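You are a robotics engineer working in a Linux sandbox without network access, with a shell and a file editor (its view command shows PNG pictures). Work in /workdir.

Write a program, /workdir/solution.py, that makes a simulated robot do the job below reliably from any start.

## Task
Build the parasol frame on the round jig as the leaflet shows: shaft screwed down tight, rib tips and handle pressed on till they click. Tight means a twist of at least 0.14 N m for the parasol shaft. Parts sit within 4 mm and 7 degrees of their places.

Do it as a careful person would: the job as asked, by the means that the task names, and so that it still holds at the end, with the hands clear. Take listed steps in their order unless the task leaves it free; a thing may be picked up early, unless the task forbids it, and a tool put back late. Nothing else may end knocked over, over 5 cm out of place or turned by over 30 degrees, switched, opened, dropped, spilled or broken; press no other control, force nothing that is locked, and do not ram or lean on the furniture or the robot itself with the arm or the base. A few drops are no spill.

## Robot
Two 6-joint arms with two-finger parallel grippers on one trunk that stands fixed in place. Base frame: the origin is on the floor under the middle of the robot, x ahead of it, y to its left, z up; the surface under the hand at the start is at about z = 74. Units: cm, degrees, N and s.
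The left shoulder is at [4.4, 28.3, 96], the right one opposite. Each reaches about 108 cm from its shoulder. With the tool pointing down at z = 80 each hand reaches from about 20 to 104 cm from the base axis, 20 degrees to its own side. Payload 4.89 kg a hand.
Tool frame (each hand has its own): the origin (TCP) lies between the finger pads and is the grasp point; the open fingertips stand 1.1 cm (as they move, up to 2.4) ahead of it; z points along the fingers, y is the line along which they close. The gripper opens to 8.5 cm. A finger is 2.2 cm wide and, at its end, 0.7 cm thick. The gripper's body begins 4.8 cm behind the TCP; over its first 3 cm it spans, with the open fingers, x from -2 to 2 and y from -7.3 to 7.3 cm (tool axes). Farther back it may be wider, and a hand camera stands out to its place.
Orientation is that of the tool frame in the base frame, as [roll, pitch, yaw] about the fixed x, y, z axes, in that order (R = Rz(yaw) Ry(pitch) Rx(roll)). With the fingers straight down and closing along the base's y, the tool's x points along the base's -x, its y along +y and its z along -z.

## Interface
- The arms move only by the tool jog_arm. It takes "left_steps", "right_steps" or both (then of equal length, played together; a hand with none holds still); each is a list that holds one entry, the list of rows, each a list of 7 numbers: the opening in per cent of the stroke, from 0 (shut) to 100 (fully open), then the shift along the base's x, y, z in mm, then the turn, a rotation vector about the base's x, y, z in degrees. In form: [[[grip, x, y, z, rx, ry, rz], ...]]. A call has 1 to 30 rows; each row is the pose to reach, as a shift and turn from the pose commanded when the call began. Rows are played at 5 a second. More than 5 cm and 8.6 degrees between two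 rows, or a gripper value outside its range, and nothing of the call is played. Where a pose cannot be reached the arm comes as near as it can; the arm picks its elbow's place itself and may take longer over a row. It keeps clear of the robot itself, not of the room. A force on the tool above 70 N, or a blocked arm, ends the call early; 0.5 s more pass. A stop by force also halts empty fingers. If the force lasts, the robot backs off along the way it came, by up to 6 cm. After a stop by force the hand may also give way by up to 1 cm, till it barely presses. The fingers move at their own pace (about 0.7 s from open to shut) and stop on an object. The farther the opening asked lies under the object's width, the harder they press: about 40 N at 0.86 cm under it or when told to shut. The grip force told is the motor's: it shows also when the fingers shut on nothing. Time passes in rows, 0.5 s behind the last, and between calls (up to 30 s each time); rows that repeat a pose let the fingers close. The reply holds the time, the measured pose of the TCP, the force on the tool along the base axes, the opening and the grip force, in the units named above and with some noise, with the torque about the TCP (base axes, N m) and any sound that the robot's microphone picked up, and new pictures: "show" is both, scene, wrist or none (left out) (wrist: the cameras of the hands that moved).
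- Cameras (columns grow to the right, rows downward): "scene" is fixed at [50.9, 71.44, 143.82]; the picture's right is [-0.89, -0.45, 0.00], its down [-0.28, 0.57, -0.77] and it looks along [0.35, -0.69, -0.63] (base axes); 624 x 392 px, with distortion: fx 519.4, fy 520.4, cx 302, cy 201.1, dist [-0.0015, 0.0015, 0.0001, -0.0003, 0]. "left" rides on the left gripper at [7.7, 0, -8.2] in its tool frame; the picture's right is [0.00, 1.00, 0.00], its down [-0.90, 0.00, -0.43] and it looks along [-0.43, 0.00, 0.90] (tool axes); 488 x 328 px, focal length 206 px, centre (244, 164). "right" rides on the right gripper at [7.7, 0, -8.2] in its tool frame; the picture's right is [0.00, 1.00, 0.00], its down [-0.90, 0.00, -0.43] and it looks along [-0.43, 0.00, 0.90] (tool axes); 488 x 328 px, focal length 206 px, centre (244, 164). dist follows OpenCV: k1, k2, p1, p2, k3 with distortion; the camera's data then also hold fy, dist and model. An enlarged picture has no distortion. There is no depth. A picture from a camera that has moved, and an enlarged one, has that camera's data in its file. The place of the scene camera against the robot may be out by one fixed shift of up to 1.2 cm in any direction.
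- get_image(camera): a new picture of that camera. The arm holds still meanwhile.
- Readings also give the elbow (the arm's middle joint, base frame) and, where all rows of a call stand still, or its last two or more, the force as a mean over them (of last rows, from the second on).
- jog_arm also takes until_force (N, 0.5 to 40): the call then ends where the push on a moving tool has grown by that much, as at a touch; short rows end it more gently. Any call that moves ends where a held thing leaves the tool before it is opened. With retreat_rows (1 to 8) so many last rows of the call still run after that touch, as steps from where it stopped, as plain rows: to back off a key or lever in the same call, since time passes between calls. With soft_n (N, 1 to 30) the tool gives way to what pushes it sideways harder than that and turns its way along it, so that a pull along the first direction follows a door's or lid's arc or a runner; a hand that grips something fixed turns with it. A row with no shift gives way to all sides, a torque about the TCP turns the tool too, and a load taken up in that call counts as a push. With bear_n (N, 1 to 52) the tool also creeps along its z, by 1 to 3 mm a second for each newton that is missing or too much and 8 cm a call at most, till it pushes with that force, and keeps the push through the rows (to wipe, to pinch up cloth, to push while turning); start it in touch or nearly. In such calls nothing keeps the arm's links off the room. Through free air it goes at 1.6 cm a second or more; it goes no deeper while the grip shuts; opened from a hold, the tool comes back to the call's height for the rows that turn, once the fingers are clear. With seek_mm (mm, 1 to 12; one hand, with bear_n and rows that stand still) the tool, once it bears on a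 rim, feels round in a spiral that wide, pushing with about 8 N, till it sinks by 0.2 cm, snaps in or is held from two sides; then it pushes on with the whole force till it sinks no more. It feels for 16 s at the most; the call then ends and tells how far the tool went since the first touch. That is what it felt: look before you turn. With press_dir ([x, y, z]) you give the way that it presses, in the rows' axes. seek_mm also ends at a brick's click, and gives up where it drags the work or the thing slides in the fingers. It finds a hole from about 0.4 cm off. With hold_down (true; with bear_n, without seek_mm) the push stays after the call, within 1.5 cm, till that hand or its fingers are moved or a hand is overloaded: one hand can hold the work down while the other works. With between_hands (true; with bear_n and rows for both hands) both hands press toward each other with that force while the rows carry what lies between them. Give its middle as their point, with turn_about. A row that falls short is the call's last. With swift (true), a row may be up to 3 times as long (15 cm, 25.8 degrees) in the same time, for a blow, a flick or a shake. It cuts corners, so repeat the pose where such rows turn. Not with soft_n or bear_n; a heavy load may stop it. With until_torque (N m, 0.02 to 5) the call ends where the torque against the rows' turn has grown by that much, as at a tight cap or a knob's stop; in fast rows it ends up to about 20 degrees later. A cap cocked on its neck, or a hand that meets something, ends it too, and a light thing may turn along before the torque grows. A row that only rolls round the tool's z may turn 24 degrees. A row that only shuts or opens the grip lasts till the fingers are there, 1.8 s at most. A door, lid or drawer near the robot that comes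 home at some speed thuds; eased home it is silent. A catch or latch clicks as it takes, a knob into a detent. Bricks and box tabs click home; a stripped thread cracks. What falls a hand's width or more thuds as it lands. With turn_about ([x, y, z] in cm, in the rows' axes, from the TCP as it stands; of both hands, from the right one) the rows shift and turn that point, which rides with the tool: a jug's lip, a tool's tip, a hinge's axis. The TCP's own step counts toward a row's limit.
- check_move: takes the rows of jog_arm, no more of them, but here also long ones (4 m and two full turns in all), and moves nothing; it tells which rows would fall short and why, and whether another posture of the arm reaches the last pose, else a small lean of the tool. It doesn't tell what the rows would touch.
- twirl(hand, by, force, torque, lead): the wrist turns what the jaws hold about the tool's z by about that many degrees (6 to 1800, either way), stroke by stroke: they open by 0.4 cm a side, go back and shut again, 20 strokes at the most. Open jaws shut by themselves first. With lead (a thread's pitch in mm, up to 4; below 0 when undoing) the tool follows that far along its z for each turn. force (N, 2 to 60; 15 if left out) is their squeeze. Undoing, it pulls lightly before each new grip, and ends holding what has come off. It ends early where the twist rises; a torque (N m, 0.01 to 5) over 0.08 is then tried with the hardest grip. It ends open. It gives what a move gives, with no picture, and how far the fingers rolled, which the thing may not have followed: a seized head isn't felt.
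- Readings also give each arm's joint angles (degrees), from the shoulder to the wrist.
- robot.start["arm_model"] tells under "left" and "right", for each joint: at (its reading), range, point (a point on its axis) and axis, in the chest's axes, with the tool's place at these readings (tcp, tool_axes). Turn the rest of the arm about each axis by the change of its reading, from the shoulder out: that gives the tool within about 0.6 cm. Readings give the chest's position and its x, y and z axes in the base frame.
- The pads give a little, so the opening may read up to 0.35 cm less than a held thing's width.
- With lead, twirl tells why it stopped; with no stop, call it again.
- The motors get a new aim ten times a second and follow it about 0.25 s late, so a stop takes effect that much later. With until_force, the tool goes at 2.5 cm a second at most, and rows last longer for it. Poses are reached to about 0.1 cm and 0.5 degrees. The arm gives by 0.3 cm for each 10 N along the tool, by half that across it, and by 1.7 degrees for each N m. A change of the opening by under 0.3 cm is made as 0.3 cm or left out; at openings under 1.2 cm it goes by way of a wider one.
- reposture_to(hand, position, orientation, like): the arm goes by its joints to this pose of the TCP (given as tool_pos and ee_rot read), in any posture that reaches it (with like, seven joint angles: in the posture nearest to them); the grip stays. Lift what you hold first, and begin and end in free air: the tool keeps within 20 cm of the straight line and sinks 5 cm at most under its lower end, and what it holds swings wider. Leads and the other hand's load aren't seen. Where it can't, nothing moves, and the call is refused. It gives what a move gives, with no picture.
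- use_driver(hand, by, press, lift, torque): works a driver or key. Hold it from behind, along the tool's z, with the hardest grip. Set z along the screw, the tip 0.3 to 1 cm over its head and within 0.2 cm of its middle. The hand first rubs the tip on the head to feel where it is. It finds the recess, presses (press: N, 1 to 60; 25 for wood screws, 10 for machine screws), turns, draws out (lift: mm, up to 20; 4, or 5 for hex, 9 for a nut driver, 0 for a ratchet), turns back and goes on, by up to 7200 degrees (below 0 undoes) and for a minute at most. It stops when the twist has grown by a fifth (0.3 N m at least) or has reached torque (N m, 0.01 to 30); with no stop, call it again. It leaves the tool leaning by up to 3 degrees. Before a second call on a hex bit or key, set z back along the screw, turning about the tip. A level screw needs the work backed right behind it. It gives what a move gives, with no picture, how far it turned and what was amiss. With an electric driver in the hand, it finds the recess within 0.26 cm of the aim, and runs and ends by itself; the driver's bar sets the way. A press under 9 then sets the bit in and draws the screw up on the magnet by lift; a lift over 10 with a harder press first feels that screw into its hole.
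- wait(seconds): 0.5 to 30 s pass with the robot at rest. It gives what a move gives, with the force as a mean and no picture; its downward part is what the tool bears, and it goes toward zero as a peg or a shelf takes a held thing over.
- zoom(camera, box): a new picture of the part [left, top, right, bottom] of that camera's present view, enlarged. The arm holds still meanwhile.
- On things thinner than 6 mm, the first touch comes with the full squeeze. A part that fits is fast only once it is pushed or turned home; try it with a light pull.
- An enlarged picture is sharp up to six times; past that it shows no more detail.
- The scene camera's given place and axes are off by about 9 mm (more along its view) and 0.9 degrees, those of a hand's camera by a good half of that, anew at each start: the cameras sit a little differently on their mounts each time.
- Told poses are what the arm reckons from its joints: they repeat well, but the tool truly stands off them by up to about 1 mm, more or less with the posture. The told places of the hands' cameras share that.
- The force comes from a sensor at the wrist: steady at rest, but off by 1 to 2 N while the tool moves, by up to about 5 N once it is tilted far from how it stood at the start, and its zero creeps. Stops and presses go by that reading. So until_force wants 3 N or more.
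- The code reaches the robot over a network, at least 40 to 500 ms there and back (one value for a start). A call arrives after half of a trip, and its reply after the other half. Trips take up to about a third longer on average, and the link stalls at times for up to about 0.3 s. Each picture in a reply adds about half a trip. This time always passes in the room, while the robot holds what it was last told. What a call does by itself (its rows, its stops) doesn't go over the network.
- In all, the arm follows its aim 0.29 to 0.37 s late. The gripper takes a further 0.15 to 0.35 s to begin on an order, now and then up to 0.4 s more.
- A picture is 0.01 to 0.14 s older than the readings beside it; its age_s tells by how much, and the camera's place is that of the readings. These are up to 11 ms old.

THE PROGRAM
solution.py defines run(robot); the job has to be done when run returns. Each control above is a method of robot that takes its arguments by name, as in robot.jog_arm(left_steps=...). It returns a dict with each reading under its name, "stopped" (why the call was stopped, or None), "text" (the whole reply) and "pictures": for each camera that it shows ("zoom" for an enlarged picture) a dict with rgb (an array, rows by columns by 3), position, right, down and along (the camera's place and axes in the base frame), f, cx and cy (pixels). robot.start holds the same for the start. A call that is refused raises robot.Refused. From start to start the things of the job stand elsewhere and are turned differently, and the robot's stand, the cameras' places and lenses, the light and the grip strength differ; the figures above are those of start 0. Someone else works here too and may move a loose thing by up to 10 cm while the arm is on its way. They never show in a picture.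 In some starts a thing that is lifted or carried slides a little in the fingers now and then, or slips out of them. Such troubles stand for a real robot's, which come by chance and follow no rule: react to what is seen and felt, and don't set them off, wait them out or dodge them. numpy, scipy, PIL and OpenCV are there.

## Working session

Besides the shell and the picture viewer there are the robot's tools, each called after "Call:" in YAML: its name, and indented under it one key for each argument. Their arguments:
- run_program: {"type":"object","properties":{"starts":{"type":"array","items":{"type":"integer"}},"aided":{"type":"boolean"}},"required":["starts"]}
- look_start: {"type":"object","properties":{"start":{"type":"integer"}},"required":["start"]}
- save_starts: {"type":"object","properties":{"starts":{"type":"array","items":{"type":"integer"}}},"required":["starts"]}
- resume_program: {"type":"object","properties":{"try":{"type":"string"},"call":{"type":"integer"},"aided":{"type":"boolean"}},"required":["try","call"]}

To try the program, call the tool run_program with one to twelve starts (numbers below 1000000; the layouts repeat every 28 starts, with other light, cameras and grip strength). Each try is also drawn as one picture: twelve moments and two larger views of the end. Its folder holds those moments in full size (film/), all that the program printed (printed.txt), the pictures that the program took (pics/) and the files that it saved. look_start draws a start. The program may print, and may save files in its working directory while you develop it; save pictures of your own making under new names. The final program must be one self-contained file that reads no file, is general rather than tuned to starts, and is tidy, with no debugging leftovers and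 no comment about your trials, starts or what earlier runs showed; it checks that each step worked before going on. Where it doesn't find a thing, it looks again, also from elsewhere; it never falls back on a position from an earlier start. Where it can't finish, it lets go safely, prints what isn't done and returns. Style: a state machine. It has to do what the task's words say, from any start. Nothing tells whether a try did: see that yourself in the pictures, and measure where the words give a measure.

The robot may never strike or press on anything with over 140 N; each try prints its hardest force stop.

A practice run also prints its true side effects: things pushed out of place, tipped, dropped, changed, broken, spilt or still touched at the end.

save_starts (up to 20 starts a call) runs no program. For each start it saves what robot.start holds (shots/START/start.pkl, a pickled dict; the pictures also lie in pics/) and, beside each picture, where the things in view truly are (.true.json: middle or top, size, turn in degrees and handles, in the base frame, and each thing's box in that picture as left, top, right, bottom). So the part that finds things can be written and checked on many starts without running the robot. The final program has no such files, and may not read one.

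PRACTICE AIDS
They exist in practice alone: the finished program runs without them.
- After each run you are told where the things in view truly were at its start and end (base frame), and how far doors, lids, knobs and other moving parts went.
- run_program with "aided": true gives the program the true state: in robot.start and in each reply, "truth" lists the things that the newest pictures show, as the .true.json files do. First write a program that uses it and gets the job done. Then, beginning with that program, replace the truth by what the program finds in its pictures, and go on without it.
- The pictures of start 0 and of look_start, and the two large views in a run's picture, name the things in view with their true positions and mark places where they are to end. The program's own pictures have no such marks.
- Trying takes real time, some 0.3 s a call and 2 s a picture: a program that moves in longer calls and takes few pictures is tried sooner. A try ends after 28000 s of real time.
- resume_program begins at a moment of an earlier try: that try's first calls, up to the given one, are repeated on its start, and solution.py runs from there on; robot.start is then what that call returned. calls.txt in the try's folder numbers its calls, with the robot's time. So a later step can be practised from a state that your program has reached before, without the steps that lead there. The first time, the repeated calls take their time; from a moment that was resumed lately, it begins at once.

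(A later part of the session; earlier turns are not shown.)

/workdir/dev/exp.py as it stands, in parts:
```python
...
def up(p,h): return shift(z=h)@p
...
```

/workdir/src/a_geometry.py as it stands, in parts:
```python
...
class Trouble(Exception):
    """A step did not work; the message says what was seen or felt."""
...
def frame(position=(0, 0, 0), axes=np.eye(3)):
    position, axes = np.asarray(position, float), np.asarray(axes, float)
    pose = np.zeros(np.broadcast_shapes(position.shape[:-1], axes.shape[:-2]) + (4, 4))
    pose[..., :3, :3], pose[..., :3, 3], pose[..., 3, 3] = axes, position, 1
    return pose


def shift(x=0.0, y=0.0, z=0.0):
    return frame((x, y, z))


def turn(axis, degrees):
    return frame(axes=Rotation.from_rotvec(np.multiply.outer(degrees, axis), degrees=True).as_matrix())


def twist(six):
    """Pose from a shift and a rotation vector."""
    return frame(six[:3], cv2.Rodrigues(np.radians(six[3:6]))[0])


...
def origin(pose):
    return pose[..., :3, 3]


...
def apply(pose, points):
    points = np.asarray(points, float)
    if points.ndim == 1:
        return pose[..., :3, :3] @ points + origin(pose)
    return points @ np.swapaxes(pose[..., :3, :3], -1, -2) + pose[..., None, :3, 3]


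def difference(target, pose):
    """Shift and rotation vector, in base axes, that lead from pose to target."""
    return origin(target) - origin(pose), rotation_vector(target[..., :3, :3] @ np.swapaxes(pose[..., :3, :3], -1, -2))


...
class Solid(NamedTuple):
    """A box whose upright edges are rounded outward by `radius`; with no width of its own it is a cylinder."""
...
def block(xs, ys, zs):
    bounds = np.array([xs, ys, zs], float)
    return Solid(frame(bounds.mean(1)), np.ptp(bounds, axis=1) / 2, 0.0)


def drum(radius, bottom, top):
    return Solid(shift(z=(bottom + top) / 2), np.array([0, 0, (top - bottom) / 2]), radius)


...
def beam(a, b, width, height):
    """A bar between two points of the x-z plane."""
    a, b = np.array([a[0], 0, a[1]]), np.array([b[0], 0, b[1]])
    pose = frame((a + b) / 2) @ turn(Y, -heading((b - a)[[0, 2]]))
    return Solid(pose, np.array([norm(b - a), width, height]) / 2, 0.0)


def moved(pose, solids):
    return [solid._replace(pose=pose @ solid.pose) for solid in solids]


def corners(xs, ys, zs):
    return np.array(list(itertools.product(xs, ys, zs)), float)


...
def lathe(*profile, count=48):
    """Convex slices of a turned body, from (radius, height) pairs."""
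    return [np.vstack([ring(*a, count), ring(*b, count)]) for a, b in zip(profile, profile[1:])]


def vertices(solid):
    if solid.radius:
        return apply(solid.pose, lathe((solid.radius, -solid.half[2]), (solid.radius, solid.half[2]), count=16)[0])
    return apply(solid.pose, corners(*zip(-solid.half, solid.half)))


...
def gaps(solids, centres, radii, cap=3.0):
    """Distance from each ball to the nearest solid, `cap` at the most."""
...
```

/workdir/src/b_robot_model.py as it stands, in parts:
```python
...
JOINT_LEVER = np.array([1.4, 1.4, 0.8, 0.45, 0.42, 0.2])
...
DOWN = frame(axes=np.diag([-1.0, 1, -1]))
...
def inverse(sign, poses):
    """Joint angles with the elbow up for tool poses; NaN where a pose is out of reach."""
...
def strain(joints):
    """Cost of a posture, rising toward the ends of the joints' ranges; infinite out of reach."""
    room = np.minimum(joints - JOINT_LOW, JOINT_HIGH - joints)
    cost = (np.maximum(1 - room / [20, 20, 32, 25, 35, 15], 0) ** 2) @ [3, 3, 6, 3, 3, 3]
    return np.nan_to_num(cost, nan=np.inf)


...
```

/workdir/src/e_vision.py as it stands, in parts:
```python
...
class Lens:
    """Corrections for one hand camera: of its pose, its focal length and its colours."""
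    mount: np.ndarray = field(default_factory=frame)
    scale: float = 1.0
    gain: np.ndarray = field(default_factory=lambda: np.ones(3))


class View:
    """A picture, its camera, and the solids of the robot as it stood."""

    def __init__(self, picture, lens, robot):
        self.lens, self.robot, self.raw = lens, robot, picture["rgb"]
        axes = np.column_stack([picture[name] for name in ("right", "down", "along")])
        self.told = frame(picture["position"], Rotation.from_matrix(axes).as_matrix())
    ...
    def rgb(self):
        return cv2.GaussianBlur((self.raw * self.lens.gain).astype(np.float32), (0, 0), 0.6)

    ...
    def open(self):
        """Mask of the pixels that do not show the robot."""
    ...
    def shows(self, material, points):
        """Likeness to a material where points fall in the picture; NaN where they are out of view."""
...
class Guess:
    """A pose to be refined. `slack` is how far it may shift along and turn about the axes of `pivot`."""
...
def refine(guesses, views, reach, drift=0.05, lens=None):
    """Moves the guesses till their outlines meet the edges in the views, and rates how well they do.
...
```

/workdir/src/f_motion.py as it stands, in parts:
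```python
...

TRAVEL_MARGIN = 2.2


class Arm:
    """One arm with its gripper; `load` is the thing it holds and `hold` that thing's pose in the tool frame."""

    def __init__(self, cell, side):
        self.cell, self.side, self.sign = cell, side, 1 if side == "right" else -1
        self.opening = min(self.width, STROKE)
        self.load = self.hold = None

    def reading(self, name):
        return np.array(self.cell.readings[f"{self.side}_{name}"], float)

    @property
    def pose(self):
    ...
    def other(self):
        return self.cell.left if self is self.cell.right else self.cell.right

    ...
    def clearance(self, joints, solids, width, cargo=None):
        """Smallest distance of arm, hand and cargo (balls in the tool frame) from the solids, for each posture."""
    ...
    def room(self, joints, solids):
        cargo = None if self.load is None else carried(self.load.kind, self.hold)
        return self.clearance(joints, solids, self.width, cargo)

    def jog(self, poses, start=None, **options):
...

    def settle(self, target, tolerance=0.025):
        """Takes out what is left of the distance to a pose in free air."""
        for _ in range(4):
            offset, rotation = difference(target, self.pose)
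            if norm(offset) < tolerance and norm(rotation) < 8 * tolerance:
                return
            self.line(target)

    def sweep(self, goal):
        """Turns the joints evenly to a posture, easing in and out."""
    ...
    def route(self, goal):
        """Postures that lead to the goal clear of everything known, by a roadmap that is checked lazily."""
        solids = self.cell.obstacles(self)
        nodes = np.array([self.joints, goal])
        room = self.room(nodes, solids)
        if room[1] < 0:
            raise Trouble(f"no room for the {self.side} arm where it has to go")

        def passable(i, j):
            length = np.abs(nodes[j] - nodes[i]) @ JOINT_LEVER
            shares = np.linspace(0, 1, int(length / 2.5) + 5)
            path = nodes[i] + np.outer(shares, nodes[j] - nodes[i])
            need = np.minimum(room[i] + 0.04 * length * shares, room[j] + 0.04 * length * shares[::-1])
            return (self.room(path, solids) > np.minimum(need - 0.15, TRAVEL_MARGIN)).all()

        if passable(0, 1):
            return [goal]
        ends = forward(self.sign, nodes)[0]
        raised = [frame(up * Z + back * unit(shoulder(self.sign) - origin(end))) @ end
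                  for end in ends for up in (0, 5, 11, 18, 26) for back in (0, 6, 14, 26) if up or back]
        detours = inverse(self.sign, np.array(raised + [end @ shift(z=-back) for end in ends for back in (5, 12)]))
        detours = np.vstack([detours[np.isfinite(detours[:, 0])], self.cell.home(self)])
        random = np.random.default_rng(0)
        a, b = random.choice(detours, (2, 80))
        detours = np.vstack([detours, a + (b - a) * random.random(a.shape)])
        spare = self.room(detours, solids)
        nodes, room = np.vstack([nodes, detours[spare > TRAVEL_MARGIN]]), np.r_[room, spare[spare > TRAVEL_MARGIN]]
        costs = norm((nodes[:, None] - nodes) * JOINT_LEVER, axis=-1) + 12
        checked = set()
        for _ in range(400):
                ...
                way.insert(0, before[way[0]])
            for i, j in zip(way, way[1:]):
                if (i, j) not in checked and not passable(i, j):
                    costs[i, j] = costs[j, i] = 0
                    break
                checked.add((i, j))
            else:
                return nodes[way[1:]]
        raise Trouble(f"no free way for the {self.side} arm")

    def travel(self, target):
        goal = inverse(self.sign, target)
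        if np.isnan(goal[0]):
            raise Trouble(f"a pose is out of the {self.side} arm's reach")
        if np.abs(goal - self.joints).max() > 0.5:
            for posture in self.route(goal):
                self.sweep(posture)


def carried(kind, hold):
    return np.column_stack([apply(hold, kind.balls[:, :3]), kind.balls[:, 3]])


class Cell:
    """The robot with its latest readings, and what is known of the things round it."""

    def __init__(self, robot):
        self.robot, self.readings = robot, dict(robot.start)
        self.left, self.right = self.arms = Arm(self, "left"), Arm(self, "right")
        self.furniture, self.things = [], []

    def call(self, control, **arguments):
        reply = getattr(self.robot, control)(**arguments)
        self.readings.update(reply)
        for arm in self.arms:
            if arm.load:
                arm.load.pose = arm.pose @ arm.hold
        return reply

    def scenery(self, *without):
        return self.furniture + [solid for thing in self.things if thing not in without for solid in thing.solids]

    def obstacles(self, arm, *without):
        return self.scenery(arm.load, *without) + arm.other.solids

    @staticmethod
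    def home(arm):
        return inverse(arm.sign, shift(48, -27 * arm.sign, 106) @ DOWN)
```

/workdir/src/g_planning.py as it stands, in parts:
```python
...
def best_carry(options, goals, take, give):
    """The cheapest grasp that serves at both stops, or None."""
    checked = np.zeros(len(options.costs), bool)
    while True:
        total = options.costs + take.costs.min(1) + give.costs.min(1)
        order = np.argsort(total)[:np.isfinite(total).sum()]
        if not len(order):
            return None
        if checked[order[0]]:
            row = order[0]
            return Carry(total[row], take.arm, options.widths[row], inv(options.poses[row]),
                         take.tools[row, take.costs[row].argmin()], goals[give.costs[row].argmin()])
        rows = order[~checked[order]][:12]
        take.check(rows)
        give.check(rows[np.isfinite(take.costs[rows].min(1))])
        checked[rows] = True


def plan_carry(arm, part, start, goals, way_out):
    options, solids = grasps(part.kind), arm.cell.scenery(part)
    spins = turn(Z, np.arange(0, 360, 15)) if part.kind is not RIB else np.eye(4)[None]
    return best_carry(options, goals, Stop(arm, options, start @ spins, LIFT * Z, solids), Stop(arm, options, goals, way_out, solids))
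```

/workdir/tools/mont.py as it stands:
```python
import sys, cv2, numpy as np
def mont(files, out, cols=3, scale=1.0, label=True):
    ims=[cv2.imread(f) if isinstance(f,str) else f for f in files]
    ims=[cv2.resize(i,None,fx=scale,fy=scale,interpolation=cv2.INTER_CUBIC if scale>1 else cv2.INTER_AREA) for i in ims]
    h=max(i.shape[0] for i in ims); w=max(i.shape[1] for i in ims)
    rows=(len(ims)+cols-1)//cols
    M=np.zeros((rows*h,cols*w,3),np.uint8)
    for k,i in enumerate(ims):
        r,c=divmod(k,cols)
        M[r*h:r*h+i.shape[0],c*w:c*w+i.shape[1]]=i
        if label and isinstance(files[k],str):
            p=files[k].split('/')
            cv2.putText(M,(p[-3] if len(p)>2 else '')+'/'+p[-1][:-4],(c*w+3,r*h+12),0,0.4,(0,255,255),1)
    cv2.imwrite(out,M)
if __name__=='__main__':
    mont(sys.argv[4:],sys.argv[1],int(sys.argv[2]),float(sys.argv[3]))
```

View /workdir/tmp/m.png

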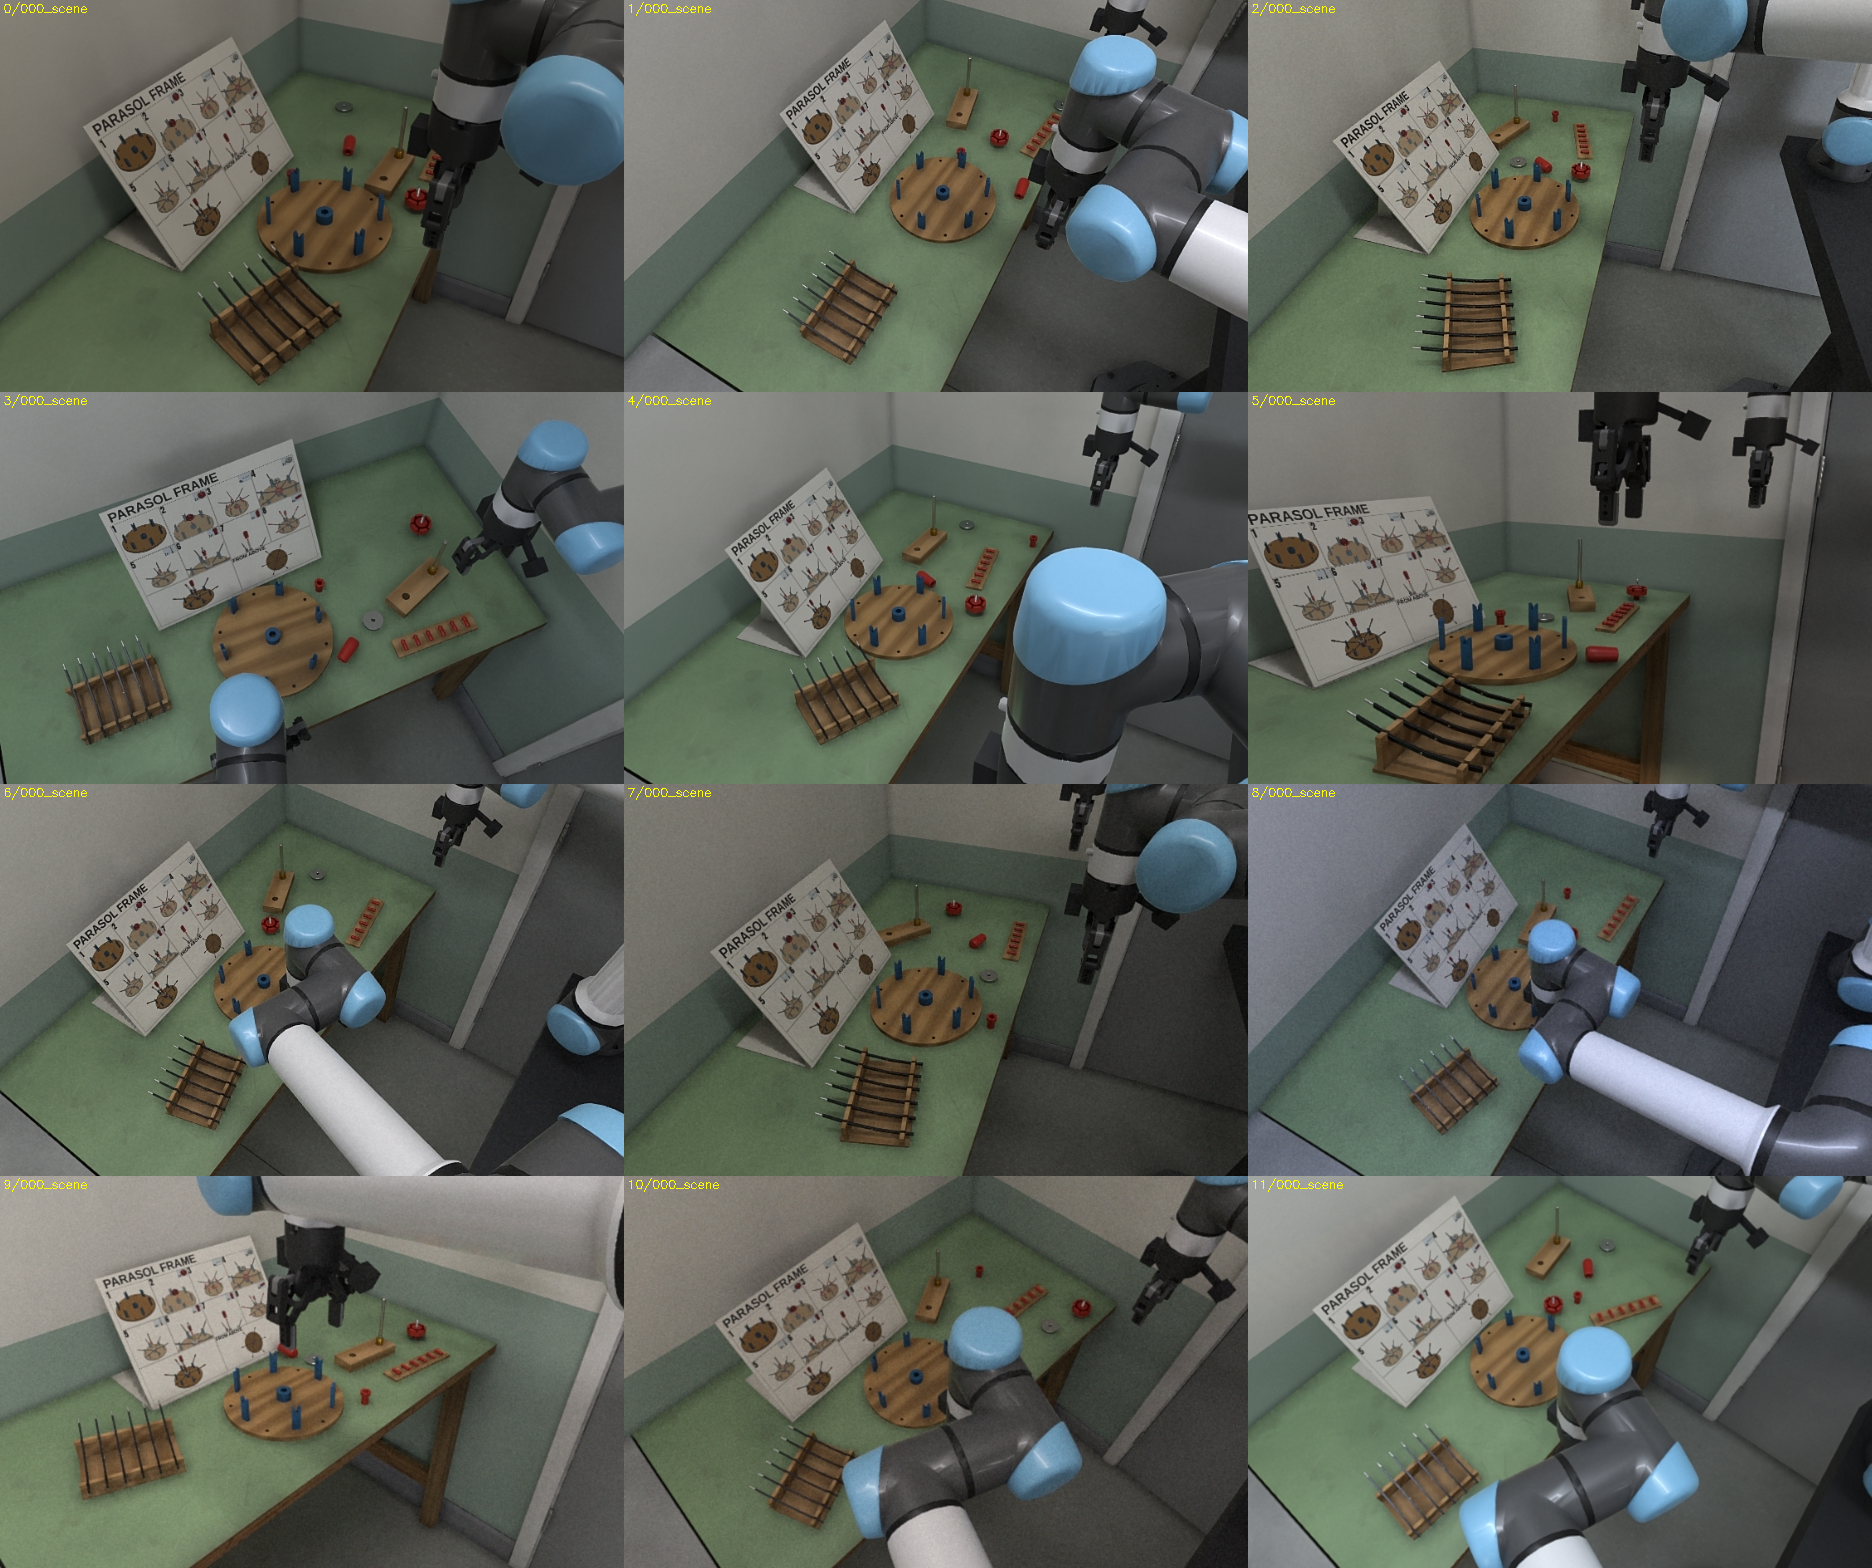

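```bash
cd /workdir && python3 tools/mont.py tmp/m2.png 4 0.9 $(for i in 0 1 2 4 8 9 11 13; do ls shots/$i/pics/*left.png shots/$i/pics/*right.png; done); python3 - <<'E'
import pickle
for i in range(14):
    s=pickle.load(open(f'/workdir/shots/{i}/start.pkl','rb'))
    p=s['pictures']['scene']
    print(i,s['left_tool_pos'],s['right_tool_pos'],s['chest position'],p['position'],p['along'],round(p['f']))
print(s.keys(), p.keys())
E
```

```text
0 [56.77, 22.71, 103.22] [59.79, -36.09, 101.63] [-0.01, -0.01, 96.01] [ 50.9   71.44 143.82] [ 0.3453 -0.6919 -0.634 ] 519
1 [53.91, 15.28, 107.59] [57.81, -35.83, 102.0] [0.0, -0.01, 96.02] [ 53.61  59.56 163.  ] [ 0.289  -0.5452 -0.7869] 443
2 [55.82, 5.3, 106.82] [60.13, -50.47, 103.78] [0.01, -0.01, 96.01] [ 56.51  66.4  143.22] [ 0.1835 -0.7474 -0.6386] 421
3 [54.69, 12.23, 100.7] [69.78, -36.04, 103.83] [-0.01, 0.01, 96.0] [ 39.74  11.89 181.5 ] [ 0.4169 -0.186  -0.8897] 511
4 [41.56, 56.91, 115.2] [55.2, -32.19, 105.49] [0.02, 0.0, 96.0] [ 39.73  81.11 162.67] [ 0.3621 -0.6942 -0.6221] 535
5 [55.91, 4.45, 102.19] [44.81, -43.64, 100.94] [-0.01, 0.0, 95.99] [ 34.76  64.19 107.6 ] [ 0.4561 -0.8534 -0.2523] 499
6 [55.39, 8.6, 102.5] [53.78, -45.92, 108.17] [0.0, 0.0, 96.01] [ 23.27  53.99 191.34] [ 0.3486 -0.4818 -0.8039] 535
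7 [55.15, 10.14, 102.45] [62.21, -31.85, 106.46] [-0.0, 0.01, 96.01] [ 59.29  69.97 143.54] [ 0.2735 -0.7245 -0.6327] 412
8 [64.18, 21.26, 102.9] [63.85, -33.77, 109.26] [0.01, -0.01, 95.99] [ 38.7   66.27 196.85] [ 0.2763 -0.4907 -0.8264] 535
9 [61.95, 18.63, 108.66] [65.01, -40.06, 110.16] [-0.0, 0.01, 95.99] [ 21.22  62.86 141.65] [ 0.5928 -0.5829 -0.5557] 503
10 [55.47, 7.9, 108.32] [51.34, -36.7, 109.99] [0.01, -0.01, 96.01] [ 37.38  31.96 173.89] [ 0.3974 -0.3848 -0.833 ] 463
11 [55.76, 5.76, 101.92] [62.39, -45.94, 100.55] [0.01, -0.01, 95.99] [ 42.84  27.78 170.4 ] [ 0.3312 -0.3955 -0.8567] 435
12 [55.43, 8.21, 109.77] [54.56, -30.86, 101.12] [-0.01, -0.01, 96.01] [ 32.12  62.51 151.32] [ 0.5262 -0.5809 -0.621 ] 535
13 [52.64, 19.16, 109.85] [52.35, -37.26, 102.74] [0.01, -0.0, 95.98] [ 61.17  50.62 158.61] [ 0.2588 -0.5364 -0.8033] 403
dict_keys(['stopped', 'text', 't', 'left_tool_pos', 'left_ee_rot', 'left_wrist_force', 'left_moment', 'left_gripper_width', 'left_grip_force', 'left_joint angles', 'left_elbow', 'right_tool_pos', 'right_ee_rot', 'right_wrist_force', 'right_moment', 'right_gripper_width', 'right_grip_force', 'right_joint angles', 'right_elbow', 'chest position', 'chest axes', 'pictures', 'arm_model']) dict_keys(['position', 'right', 'down', 'along', 'f', 'cx', 'cy', 'fy', 'dist', 'model', 'age_s', 'rgb'])
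```

View /workdir/tmp/m2.png

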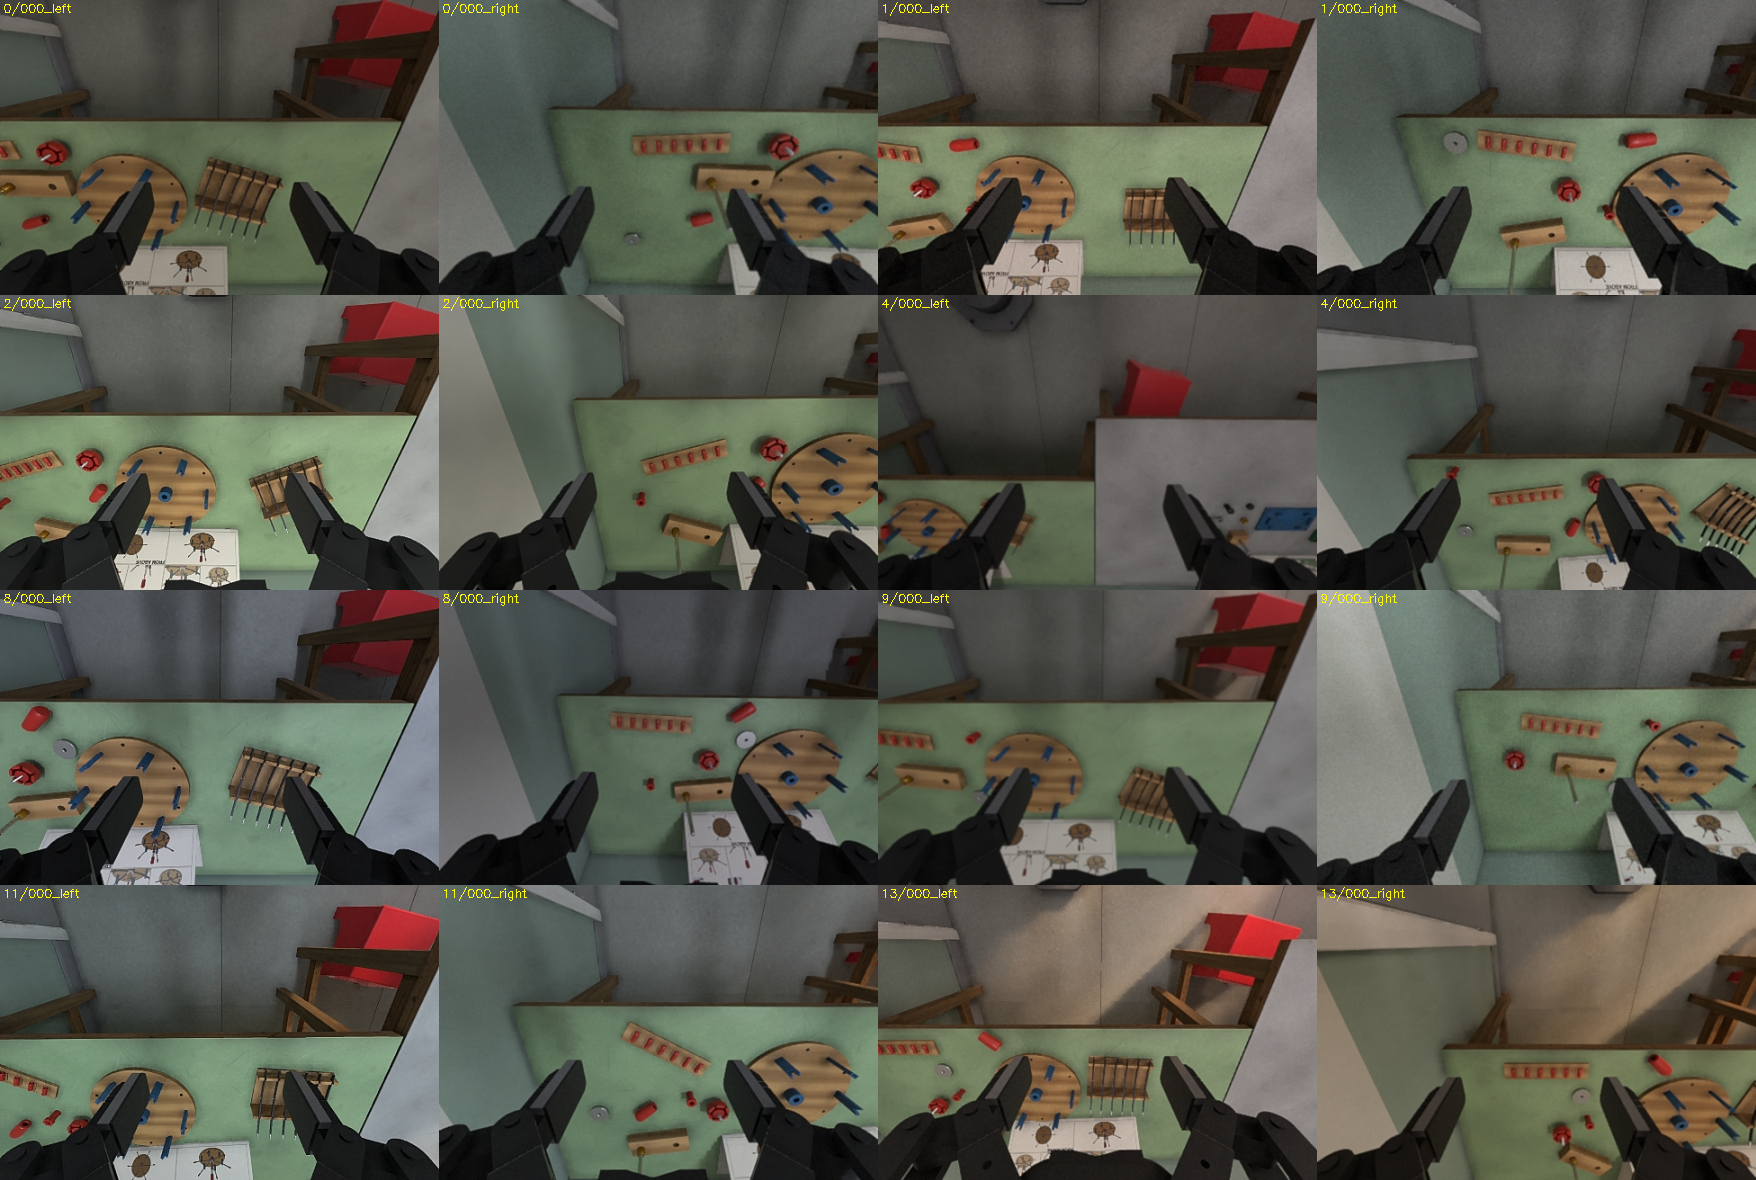

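```bash
cd /workdir && python3 - <<'E'
import json,glob
for i in range(14):
    z=set()
    for f in glob.glob(f'shots/{i}/pics/*.true.json'):
        for t in json.load(open(f))['things']:
            if t['name'] in('red crown','keeper disc','red runner'): z.add(t['foot_top_z'][0])
    print(i,z,end='; ')
import pickle
s=pickle.load(open('shots/0/start.pkl','rb'))
print([ (j['range']) for j in s['arm_model']['right']['joints']] if 'joints' in s['arm_model']['right'] else s['arm_model']['right'])
E
cat > src/d_parts.py <<'E'
# ---------------------------------------------------------------- models of the things

ROUND = 15


class Station(NamedTuple):
    """A place to grip: the pads close along its y, and the untilted tool points along its -z."""
    pose: np.ndarray
    width: float
    cost: float = 0.0
    squeeze: float = 1.0
    tilts: range = range(-180, 180, 10)


@dataclass(eq=False)
class Kind:
    """Solids for keeping clear, and convex pieces by material for seeing.

    A part's origin lies at the end that goes in first, and it is fitted along its -z. It looks the same after a turn
    of `symmetry` about z. On a flat top it can rest with any of the `leanings` about x.
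    A holder's first solid is its flat top, and its `berths` are the poses of the parts that it is made to hold.
    """
    name: str
    solids: list
    shapes: dict
    stations: list = field(default_factory=list)
    berths: dict = field(default_factory=dict)
    symmetry: int = ROUND
    leanings: tuple = (0,)
    detail: int = 90

    @cached_property
    def balls(self):
        return balls(self.solids)

    @cached_property
    def points(self):
        return np.vstack([piece for pieces in self.shapes.values() for piece in pieces])

    @cached_property
    def middle(self):
        return (self.points.min(0) + self.points.max(0)) / 2

    @cached_property
    def radius(self):
        return norm(self.points - self.middle, axis=1).max()

    @cached_property
    def spins(self):
        return turn(Z, np.arange(0, 360, self.symmetry))

    def rests(self, leaning, step):
        """Poses in which it rests with its middle over the origin, turned in steps about the vertical."""
        pose = turn(X, leaning)
        x, y, _ = apply(pose, self.middle)
        pose = shift(-x, -y, -apply(pose, self.points)[:, 2].min() if leaning else 0) @ pose
        return turn(Z, np.arange(0, 360 if leaning % 180 else self.symmetry, step)) @ pose


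def either_way(*stations):
    return [station._replace(pose=station.pose @ turn(Z, angle)) for station in stations for angle in (0, 180)]


def wooden(name, solids, **more):
    return Kind(name, solids, {wood: [vertices(solid) for solid in solids]}, **more)


CROWN_RIM = np.array([(r * np.cos(a), r * np.sin(a), z) for r in (2.0, 2.6) for z in (2.8, 3.37)
                      for a in np.linspace(0.28 / r, np.pi / 3 - 0.28 / r, 7)])
CROWN = Kind("crown", [drum(0.8, 0, 1.8), drum(2.6, 1.8, 3.4), drum(0.3, 3.4, 5.6)],
             {red: lathe((2.6, 1.82), (2.6, 2.8)) + list(apply(turn(Z, 60 * np.arange(6)), CROWN_RIM))
              + [apply(turn(Z, 30), lathe((0.8, 0.03), (0.8, 1.9), count=6)[0])]},
             [Station(shift(z=2.6) @ turn(Z, angle), 5.2) for angle in (10, 30, 50)],
             symmetry=60, leanings=(0, 43), detail=160)

RIB_PIN = np.array([1.68, 3.85])
RIB_LINE = np.array([(1.42, 4.675), (3.6, 4.675), (8.1, 5.2), (13.0, 6.57), (17.15, 8.25)]) - RIB_PIN
RIB_END = shift(RIB_LINE[-1, 0], 0, RIB_LINE[-1, 1]) @ turn(Y, 68) @ shift(z=0.1)
SPIGOT = 1.33


def rib_point(radius):
    return shift(radius - RIB_PIN[0], 0, np.interp(radius - RIB_PIN[0], *RIB_LINE.T))


RIB = Kind("rib", [beam(a, b, 0.4, 0.55) for a, b in zip(RIB_LINE, RIB_LINE[1:])] + [drum(0.2, 0, 0.6)]
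           + moved(RIB_END, [drum(0.17, 0, SPIGOT)]),
           {black: [np.vstack([corners([x], (-0.2, 0.2), (z - 0.275, z + 0.275)) for x, z in ends])
                    for ends in zip(RIB_LINE, RIB_LINE[1:])]},
           either_way(*[Station(rib_point(radius), 0.4, cost) for radius, cost in ((4.6, 0.3), (6.5, 0), (9, 0.4), (14, 3))],
                      Station(rib_point(15) @ turn(Y, -22) @ turn(X, 90), 0.52, 4)),
           symmetry=360, leanings=(90, -90), detail=130)
KEEPER = Kind("keeper disc", [drum(2.4, 0, 0.9)], {steel: lathe((2.38, 0.84), (2.38, 0.9))}, [Station(shift(z=0.55), 4.8)])
SHAFT = Kind("shaft", [drum(1.0, 0, 4), drum(0.5, 4, 15)],
             {brass: lathe((1.0, 0), (1.0, 4)), steel: lathe((0.5, 4), (0.5, 15))},
             [Station(shift(z=height), 1.0, cost) for height, cost in ((6, 0), (9.5, 0.2), (13.5, 0.5))], leanings=(91,))
RUNNER = Kind("runner", [drum(0.85, 0, 2.2), drum(1.2, 2.2, 3.2)],
              {red: lathe((0.85, 0), (0.83, 2.1), (1.16, 2.4), (1.16, 3.2))}, [Station(shift(z=2.8), 2.35)],
              leanings=(0, 82.6, 180))
HANDLE = Kind("handle", [drum(1.35, 0, 2.7), drum(1.5, 2.7, 5.5)],
              {red: [np.vstack(lathe((1.2, 0), (1.28, 0.15), (1.47, 3.6), (1.47, 4.9), (1.2, 5.5)))]},
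              [Station(shift(z=4.2), 2.95)], leanings=(0, 86.8, 180))
TIP = Kind("rib tip", [drum(0.5, 0, 2.55)],
           {red: [np.vstack(lathe((0.43, 0), (0.48, 0.08), (0.45, 1.3), (0.4, 1.68))),
                  np.vstack(lathe((0.4, 1.68), (0.5, 2.0), (0.49, 2.2), (0.41, 2.4), (0.2, 2.55)))]},
           [Station(shift(z=1.45), 1.0)] + either_way(Station(shift(z=1.275) @ turn(X, 90), 2.55, 0.5, 0.28, range(1))),
           leanings=(89.4,))

FORKS = turn(Z, 30 + 60 * np.arange(6))
FORK_SPAN = (10.78, 11.52)
FORK_PIECES = [corners(FORK_SPAN, (-0.88, 0.88), (1.2, 5.6))] + [
    np.vstack([corners(FORK_SPAN, (0.25 * s, 0.88 * s), (5.6, 6.25)), corners(FORK_SPAN, (0.62 * s, 0.88 * s), [6.9])])
    for s in (-1, 1)]
JIG = Kind("jig", [drum(13.5, 0, 1.2), drum(1.7, 1.2, 3.4)]
           + [solid for fork in FORKS for solid in moved(fork, [block(FORK_SPAN, (-0.88, 0.88), (1.2, 6.9))])],
           {blue: lathe((1.7, 1.2), (1.7, 3.4)) + [apply(fork, piece) for fork in FORKS for piece in FORK_PIECES],
            wood: lathe((13.5, 0), (13.5, 1.2), count=120)}, symmetry=60, detail=200)
RACK = wooden("rack", [block((-7.66, 4.69), (-9.2, 9.2), (0, 0.6)), block((-6.92, -6.1), (-9.15, 9.15), (0, 2.8)),
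                       block((3.1, 3.9), (-9.15, 9.15), (0, 4.7))],
              berths={RIB: [shift(-8.19, 3.1 * (k - 2.5), 1.37) for k in range(6)]}, symmetry=360)
STAND = wooden("stand", [block((-7.96, 7.96), (-3, 3), (0, 2.66))],
               berths={SHAFT: [shift(x, 0, 0.4) for x in (-4.9, 4.9)]}, symmetry=180)
TRAY = wooden("tray", [block((-2.15, 2.15), (-9.96, 9.96), (0, 0.8)), block((-0.83, 0.83), (-9.5, 9.5), (0.8, 1.1))],
              symmetry=180)
SHEET = shift(z=0.57) @ turn(Y, 30)
LEAFLET = Kind("leaflet", [block((-0.3, 17), (-21, 21), (0, 0.6))] + moved(SHEET, [block((-0.1, 6), (-21.2, 21.2), (0, 30))]),
               {paper: [apply(SHEET, corners((0, 0.2), (-21, 21), (0, 29.7)))]}, symmetry=360, detail=160)


@dataclass(eq=False)
class Thing:
    kind: Kind
    pose: np.ndarray

    @property
    def solids(self):
        return moved(self.pose, self.kind.solids)

    @property
    def middle(self):
        return apply(self.pose, self.kind.middle)
E
cat > src/ef_finding.py <<'E'
# ---------------------------------------------------------------- finding things on the table

GRID = 0.25
RESTING = (1.0, 1.0, 0.06, 0.3, 0.3, 15)
ASKEW = (1.0, 1.0, 1.0, 15, 15, 15)


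def lattice(low, high, level, step):
    xs, ys = np.meshgrid(np.arange(low[0], high[0], step), np.arange(low[1], high[1], step), indexing="ij")
    return np.stack([xs, ys, np.full(xs.shape, float(level))], -1)


def fuse(material, views, points):
    """Mean likeness of points to a material; near and steep views count most."""
    total, weight = 0, 1e-12
    for view in views:
        values, rays = view.shows(material, points), origin(view.pose) - points
        trust = np.isfinite(values) * np.abs(rays[..., 2]) / (rays ** 2).sum(-1) ** 2
        total, weight = total + trust * np.nan_to_num(values), weight + trust
    return (total / weight).astype(np.float32)


def table_corners(views, level):
    """The near right and the far left corner of the green top."""
    points = lattice((10, -110), (160, 110), level, 0.5)
    mask = cv2.morphologyEx((fuse(green, views, points) > 0.5).astype(np.uint8), cv2.MORPH_OPEN, np.ones((5, 5)))
    count, labels, sizes, _ = cv2.connectedComponentsWithStats(mask)
    if count < 2:
        raise Trouble("the table is not in sight")
    top = np.isin(labels, 1 + np.flatnonzero(sizes[1:, 4] > 0.3 * sizes[1:, 4].max()))
    rows, columns = (np.flatnonzero(sums > 0.25 * sums.max()) for sums in (top.sum(1), top.sum(0)))
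    return points[rows[0], columns[0]], points[rows[-1], columns[-1]]


def stencil(pieces):
    """Weights that tell the footprint of convex pieces from a band round it."""
    half = int(max(np.abs(piece[:, :2]).max() for piece in pieces) / GRID) + 5
    inside = np.zeros((2 * half + 1,) * 2, np.uint8)
    for piece in pieces:
        cv2.fillConvexPoly(inside, cv2.convexHull(np.rint(half + piece[:, 1::-1] / GRID).astype(np.int32)), 1)
    band = cv2.dilate(inside, cv2.getStructuringElement(cv2.MORPH_ELLIPSE, (7, 7))) - inside
    return (inside / inside.sum() - band / band.sum()).astype(np.float32)


class Search:
    """Looks for things in a set of views. Each find is added to `things`, which are not found twice."""

    def __init__(self, views, table, things, drift=0.06):
        self.views, self.things, self.drift = views, things, drift
        self.table = lattice(*table, table[0][2], GRID)
        self.maps = {}

    def floor(self):
        """The table's points, raised to the tops of the holders on it."""
        points = self.table.copy()
        for top in (thing.solids[0] for thing in self.things if not thing.kind.stations):
            points[gaps([top], self.table + 0.3 * Z, 0) < 0, 2] = origin(top.pose)[2] + top.half[2]
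        return points

    def chart(self, kind, material, floor, height):
        """Likeness to a material at a height over the floor, without what known things account for."""
        points = floor + height * Z
        if not kind.stations:
            return fuse(material, self.views, points) * (floor[..., 2] == self.table[..., 2])
        if (material, height) not in self.maps:
            self.maps[material, height] = fuse(material, self.views, points)
        alike = [solid for thing in self.things if material in thing.kind.shapes for solid in thing.solids]
        return self.maps[material, height] * (gaps(alike, points, 0.3) > 0)

    def sightings(self, kind, most=8):
        """Distinct resting poses whose footprints stand out in the charts, the likeliest first."""
        floor, rated = self.floor(), []
        for leaning in kind.leanings:
            rests = kind.rests(leaning, min(ROUND, np.degrees(0.45 / min(kind.radius, 8))))
            charts = {material: self.chart(kind, material, floor, min(apply(rests[0], np.vstack(pieces))[:, 2].mean(), 2.5))
                      for material, pieces in kind.shapes.items()}
            for rest in rests:
                score = sum(cv2.filter2D(charts[material], -1, stencil([apply(rest, piece) for piece in pieces]))
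                            for material, pieces in kind.shapes.items())
                rated.append((score.max(), frame(floor.reshape(-1, 3)[score.argmax()]) @ rest))
        poses = []
        for score, pose in sorted(rated, key=lambda pair: -pair[0]):
            differences = (difference(pose @ frame(kind.middle), other @ frame(kind.middle)) for other in poses)
            if score > 0.15 and len(poses) < most and all(norm(a) > 1.2 or norm(b) > 25 for a, b in differences):
                poses.append(pose)
        return poses

    def berths(self, kind):
        """Poses in the holders' berths that no known thing takes up."""
        poses = [thing.pose @ berth for thing in self.things for berth in thing.kind.berths.get(kind, [])]
        return [pose for pose in poses if all(norm(origin(pose) - origin(thing.pose)) > 1 for thing in self.things)]

    def test(self, kind, pose, slack):
        guess = Guess(kind, pose, slack, around=[solid for thing in self.things for solid in thing.solids])
        middle = origin(guess.pivot)
        views = [view for view in self.views if np.isfinite(view.shows(green, middle))]
        views.sort(key=lambda view: norm(origin(view.pose) - middle) / view.focal)
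        if views:
            refine([guess], views[:5], np.clip(0.12 * kind.radius, 0.6, 3), self.drift)
        return guess

    def find(self, kind):
        """The best supported thing of a kind, or None."""
        for source in (self.berths, self.sightings):
            guesses = [self.test(kind, pose, RESTING) for pose in source(kind)]
            best = max(guesses, key=lambda guess: guess.support * min(guess.seen, 1), default=None)
            if best and best.support * min(best.seen, 1) > 0.5:
                self.things.append(Thing(kind, best.pose))
                return self.things[-1]
        return None
E
python3 - <<'E'
import re
p='/workdir/src/f_motion.py'; s=open(p).read()
s=s.replace('''TRAVEL_MARGIN = 2.2
''','''TRAVEL_MARGIN = 2.2
ARM_MARGIN = 3.0
VIEW_DIRECTIONS = (turn(Z, np.arange(0, 360, 15)) @ turn(Y, 180 - np.array([6, 20, 33, 46, 58, 70, 82]))[:, None]).reshape(-1, 4, 4)
VIEW_ROLLS = turn(Z, np.arange(0, 360, 30))
''')
s=s.replace('''        self.load = self.hold = None

''','''        self.load = self.hold = None
        self.lens = Lens()
        self.first_view = View(cell.readings["pictures"][side], self.lens, self.solids)
        self.camera = inv(self.pose) @ self.first_view.told

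''',1)
s=s.replace('''        cargo = None if self.load is None else carried(self.load.kind, self.hold)
        return self.clearance(joints, solids, self.width, cargo)
''','''        if self.load is None:
            return self.clearance(joints, solids, self.opening)
        return self.clearance(joints, solids, self.width, carried(self.load.kind, self.hold))
''')
s=s.replace('''    def settle(self, target, tolerance=0.025):
        """Takes out what is left of the distance to a pose in free air."""
        for _ in range(4):
            offset, rotation = difference(target, self.pose)
            if norm(offset) < tolerance and norm(rotation) < 8 * tolerance:
''','''    def settle(self, target):
        """Takes out what is left of the distance to a pose in free air."""
        for _ in range(3):
            offset, rotation = difference(target, self.pose)
            if norm(offset) < 0.08 and norm(rotation) < 0.5:
''')
s=s.replace('''                self.sweep(posture)


def carried''','''                self.sweep(posture)

    def park(self):
        self.travel(self.home)

    def picture(self, points=None):
        """A new view from where the hand is, enlarged to show just the points if any are given."""
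        if points is None:
            return View(self.cell.call("get_image", camera=self.side)["pictures"][self.side], self.lens, self.solids)
        first = self.first_view
        size = np.array(first.raw.shape[1::-1])
        pixels = np.clip(first.pixels(apply(first.told @ inv(self.pose @ self.camera), points)), 0, size)
        half = size / 2 * np.clip(((np.ptp(pixels, axis=0) * 1.2 + 24) / size).max(), 1 / 6, 1)
        middle = np.clip((pixels.min(0) + pixels.max(0)) / 2, half, size - half)
        box = np.rint([*(middle - half), *(middle + half)]).astype(int).tolist()
        picture = self.cell.call("zoom", camera=self.side, box=box)["pictures"]["zoom"]
        return View(picture, self.lens, self.solids + self.other.solids)

    def face(self, target, distances, wish, aim=(-14, 0, 0)):
        """Brings the camera to where it faces a point; `wish` gives the cost of camera poses [place, roll].

        The camera is turned by `aim` from there, so that the point shows clear of the fingers.
        """
        places = np.concatenate([frame(target) @ VIEW_DIRECTIONS @ shift(z=-distance) for distance in distances])
        cameras = places[:, None] @ VIEW_ROLLS @ twist(np.r_[0.0, 0, 0, aim])
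        tools = cameras @ inv(self.camera)
        joints = inverse(self.sign, tools)
        costs = wish(cameras) + strain(joints) / 3 + np.nan_to_num(norm((joints - self.joints) * JOINT_LEVER, axis=-1)) / 90
        order = np.argsort(costs, axis=None)[:min(np.isfinite(costs).sum(), 2400)]
        solids, failures = self.cell.obstacles(self), 0
        for batch in np.array_split(order, 40):
            clear = batch[self.room(joints.reshape(-1, 6)[batch], solids) > TRAVEL_MARGIN] if len(batch) else []
            if len(clear) and failures < 3:
                way = self.route(joints.reshape(-1, 6)[clear[0]])
                if way is not None:
                    return self.follow(way)
                failures += 1
        raise Trouble(f"the {self.side} camera finds no place to look from")


def carried''')
s=s.replace('''        if room[1] < 0:
            raise Trouble(f"no room for the {self.side} arm where it has to go")
''','''        if room[1] < -0.3:
            return None
''')
s=s.replace('''        raise Trouble(f"no free way for the {self.side} arm")

    def travel(self, target):
        goal = inverse(self.sign, target)
        if np.isnan(goal[0]):
            raise Trouble(f"a pose is out of the {self.side} arm's reach")
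        if np.abs(goal - self.joints).max() > 0.5:
            for posture in self.route(goal):
                self.sweep(posture)
''','''        return None

    def follow(self, way):
        for posture in way:
            if np.abs(posture - self.joints).max() > 0.5:
                self.sweep(posture)

    def travel(self, target):
        goal = inverse(self.sign, target)
        way = self.route(goal) if np.isfinite(goal[0]) else None
        if way is None:
            raise Trouble(f"the {self.side} arm has no free way to {origin(target).round()}")
        self.follow(way)
''')
s=s.replace('self.cell.home(self)','inverse(self.sign, self.home)')
s=s.replace('''        self.lens = Lens()
''','''        self.home = shift(48, -27 * self.sign, 106) @ DOWN
        self.lens = Lens()
''')
s=s.replace('''["pictures"][self.side], self.lens, self.solids)
        first''','''["pictures"][self.side], self.lens, self.solids + self.other.solids)
        first''')
s=s[:s.index("        return self.scenery(arm.load, *without)")]+'''        return self.scenery(arm.load, *without) + grown(arm.other.solids, ARM_MARGIN)
'''
open(p,'w').write(s)
p='/workdir/src/a_geometry.py'; s=open(p).read()
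s=s.replace('''def corners(''','''def grown(solids, margin):
    return [Solid(solid.pose, solid.half + margin * Z, solid.radius + margin) for solid in solids]


def corners(''')
open(p,'w').write(s)
p='/workdir/src/e_vision.py'; s=open(p).read()
s=s.replace('''np.ones(3))

''','''np.ones(3))

    def balance(self, rgb):
        """Sets the gain by a picture whose greenest part is the table."""
        colours = cv2.blur(rgb.astype(np.float32), (9, 9)).reshape(-1, 3)
        greenness = colours[:, 1] / (colours[:, 0] + colours[:, 2] + 30)
        self.gain = TABLE_COLOUR / np.median(colours[greenness > np.percentile(greenness, 80)], axis=0)

''',1)
open(p,'w').write(s)
E
```

```text
0 {74.0}; 1 {74.0}; 2 {74.0}; 3 {74.0}; 4 {74.0}; 5 {74.0}; 6 {74.0}; 7 {74.0}; 8 {74.0}; 9 {74.0}; 10 {74.0}; 11 {74.0}; 12 {74.0}; 13 {74.0}; {'at': [-8.02, 7.04, 0.0, 101.36, 108.5, 90.12, -8.05], 'range': [[-170.0, 170.0], [-95.0, 112.0], [0.0, 0.0], [2.0, 164.0], [-66.0, 273.0], [-170.0, 170.0], [-175.0, 175.0]], 'point': [[6.0, -42.0, 0.0], [7.93, -28.34, 0.0], [7.93, -28.34, 0.0], [11.26, -42.03, 42.18], [48.09, -47.22, 29.81], [49.86, -34.65, 29.81], [59.78, -36.07, 19.82]], 'axis': [[0.0, 0.0, 1.0], [0.1395, 0.9902, 0.0], [0.0, 0.0, 0.0], [0.1395, 0.9902, 0.0], [-0.1395, -0.9902, 0.0], [-0.9902, 0.1395, -0.0017], [0.0014, -0.0023, -1.0]], 'slides': [False, False, False, False, False, False, False], 'tcp': [59.8, -36.1, 5.62], 'tool_axes': [[-1.0, -0.0005, -0.0014], [-0.0005, 1.0, -0.0023], [0.0014, -0.0023, -1.0]]}
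```

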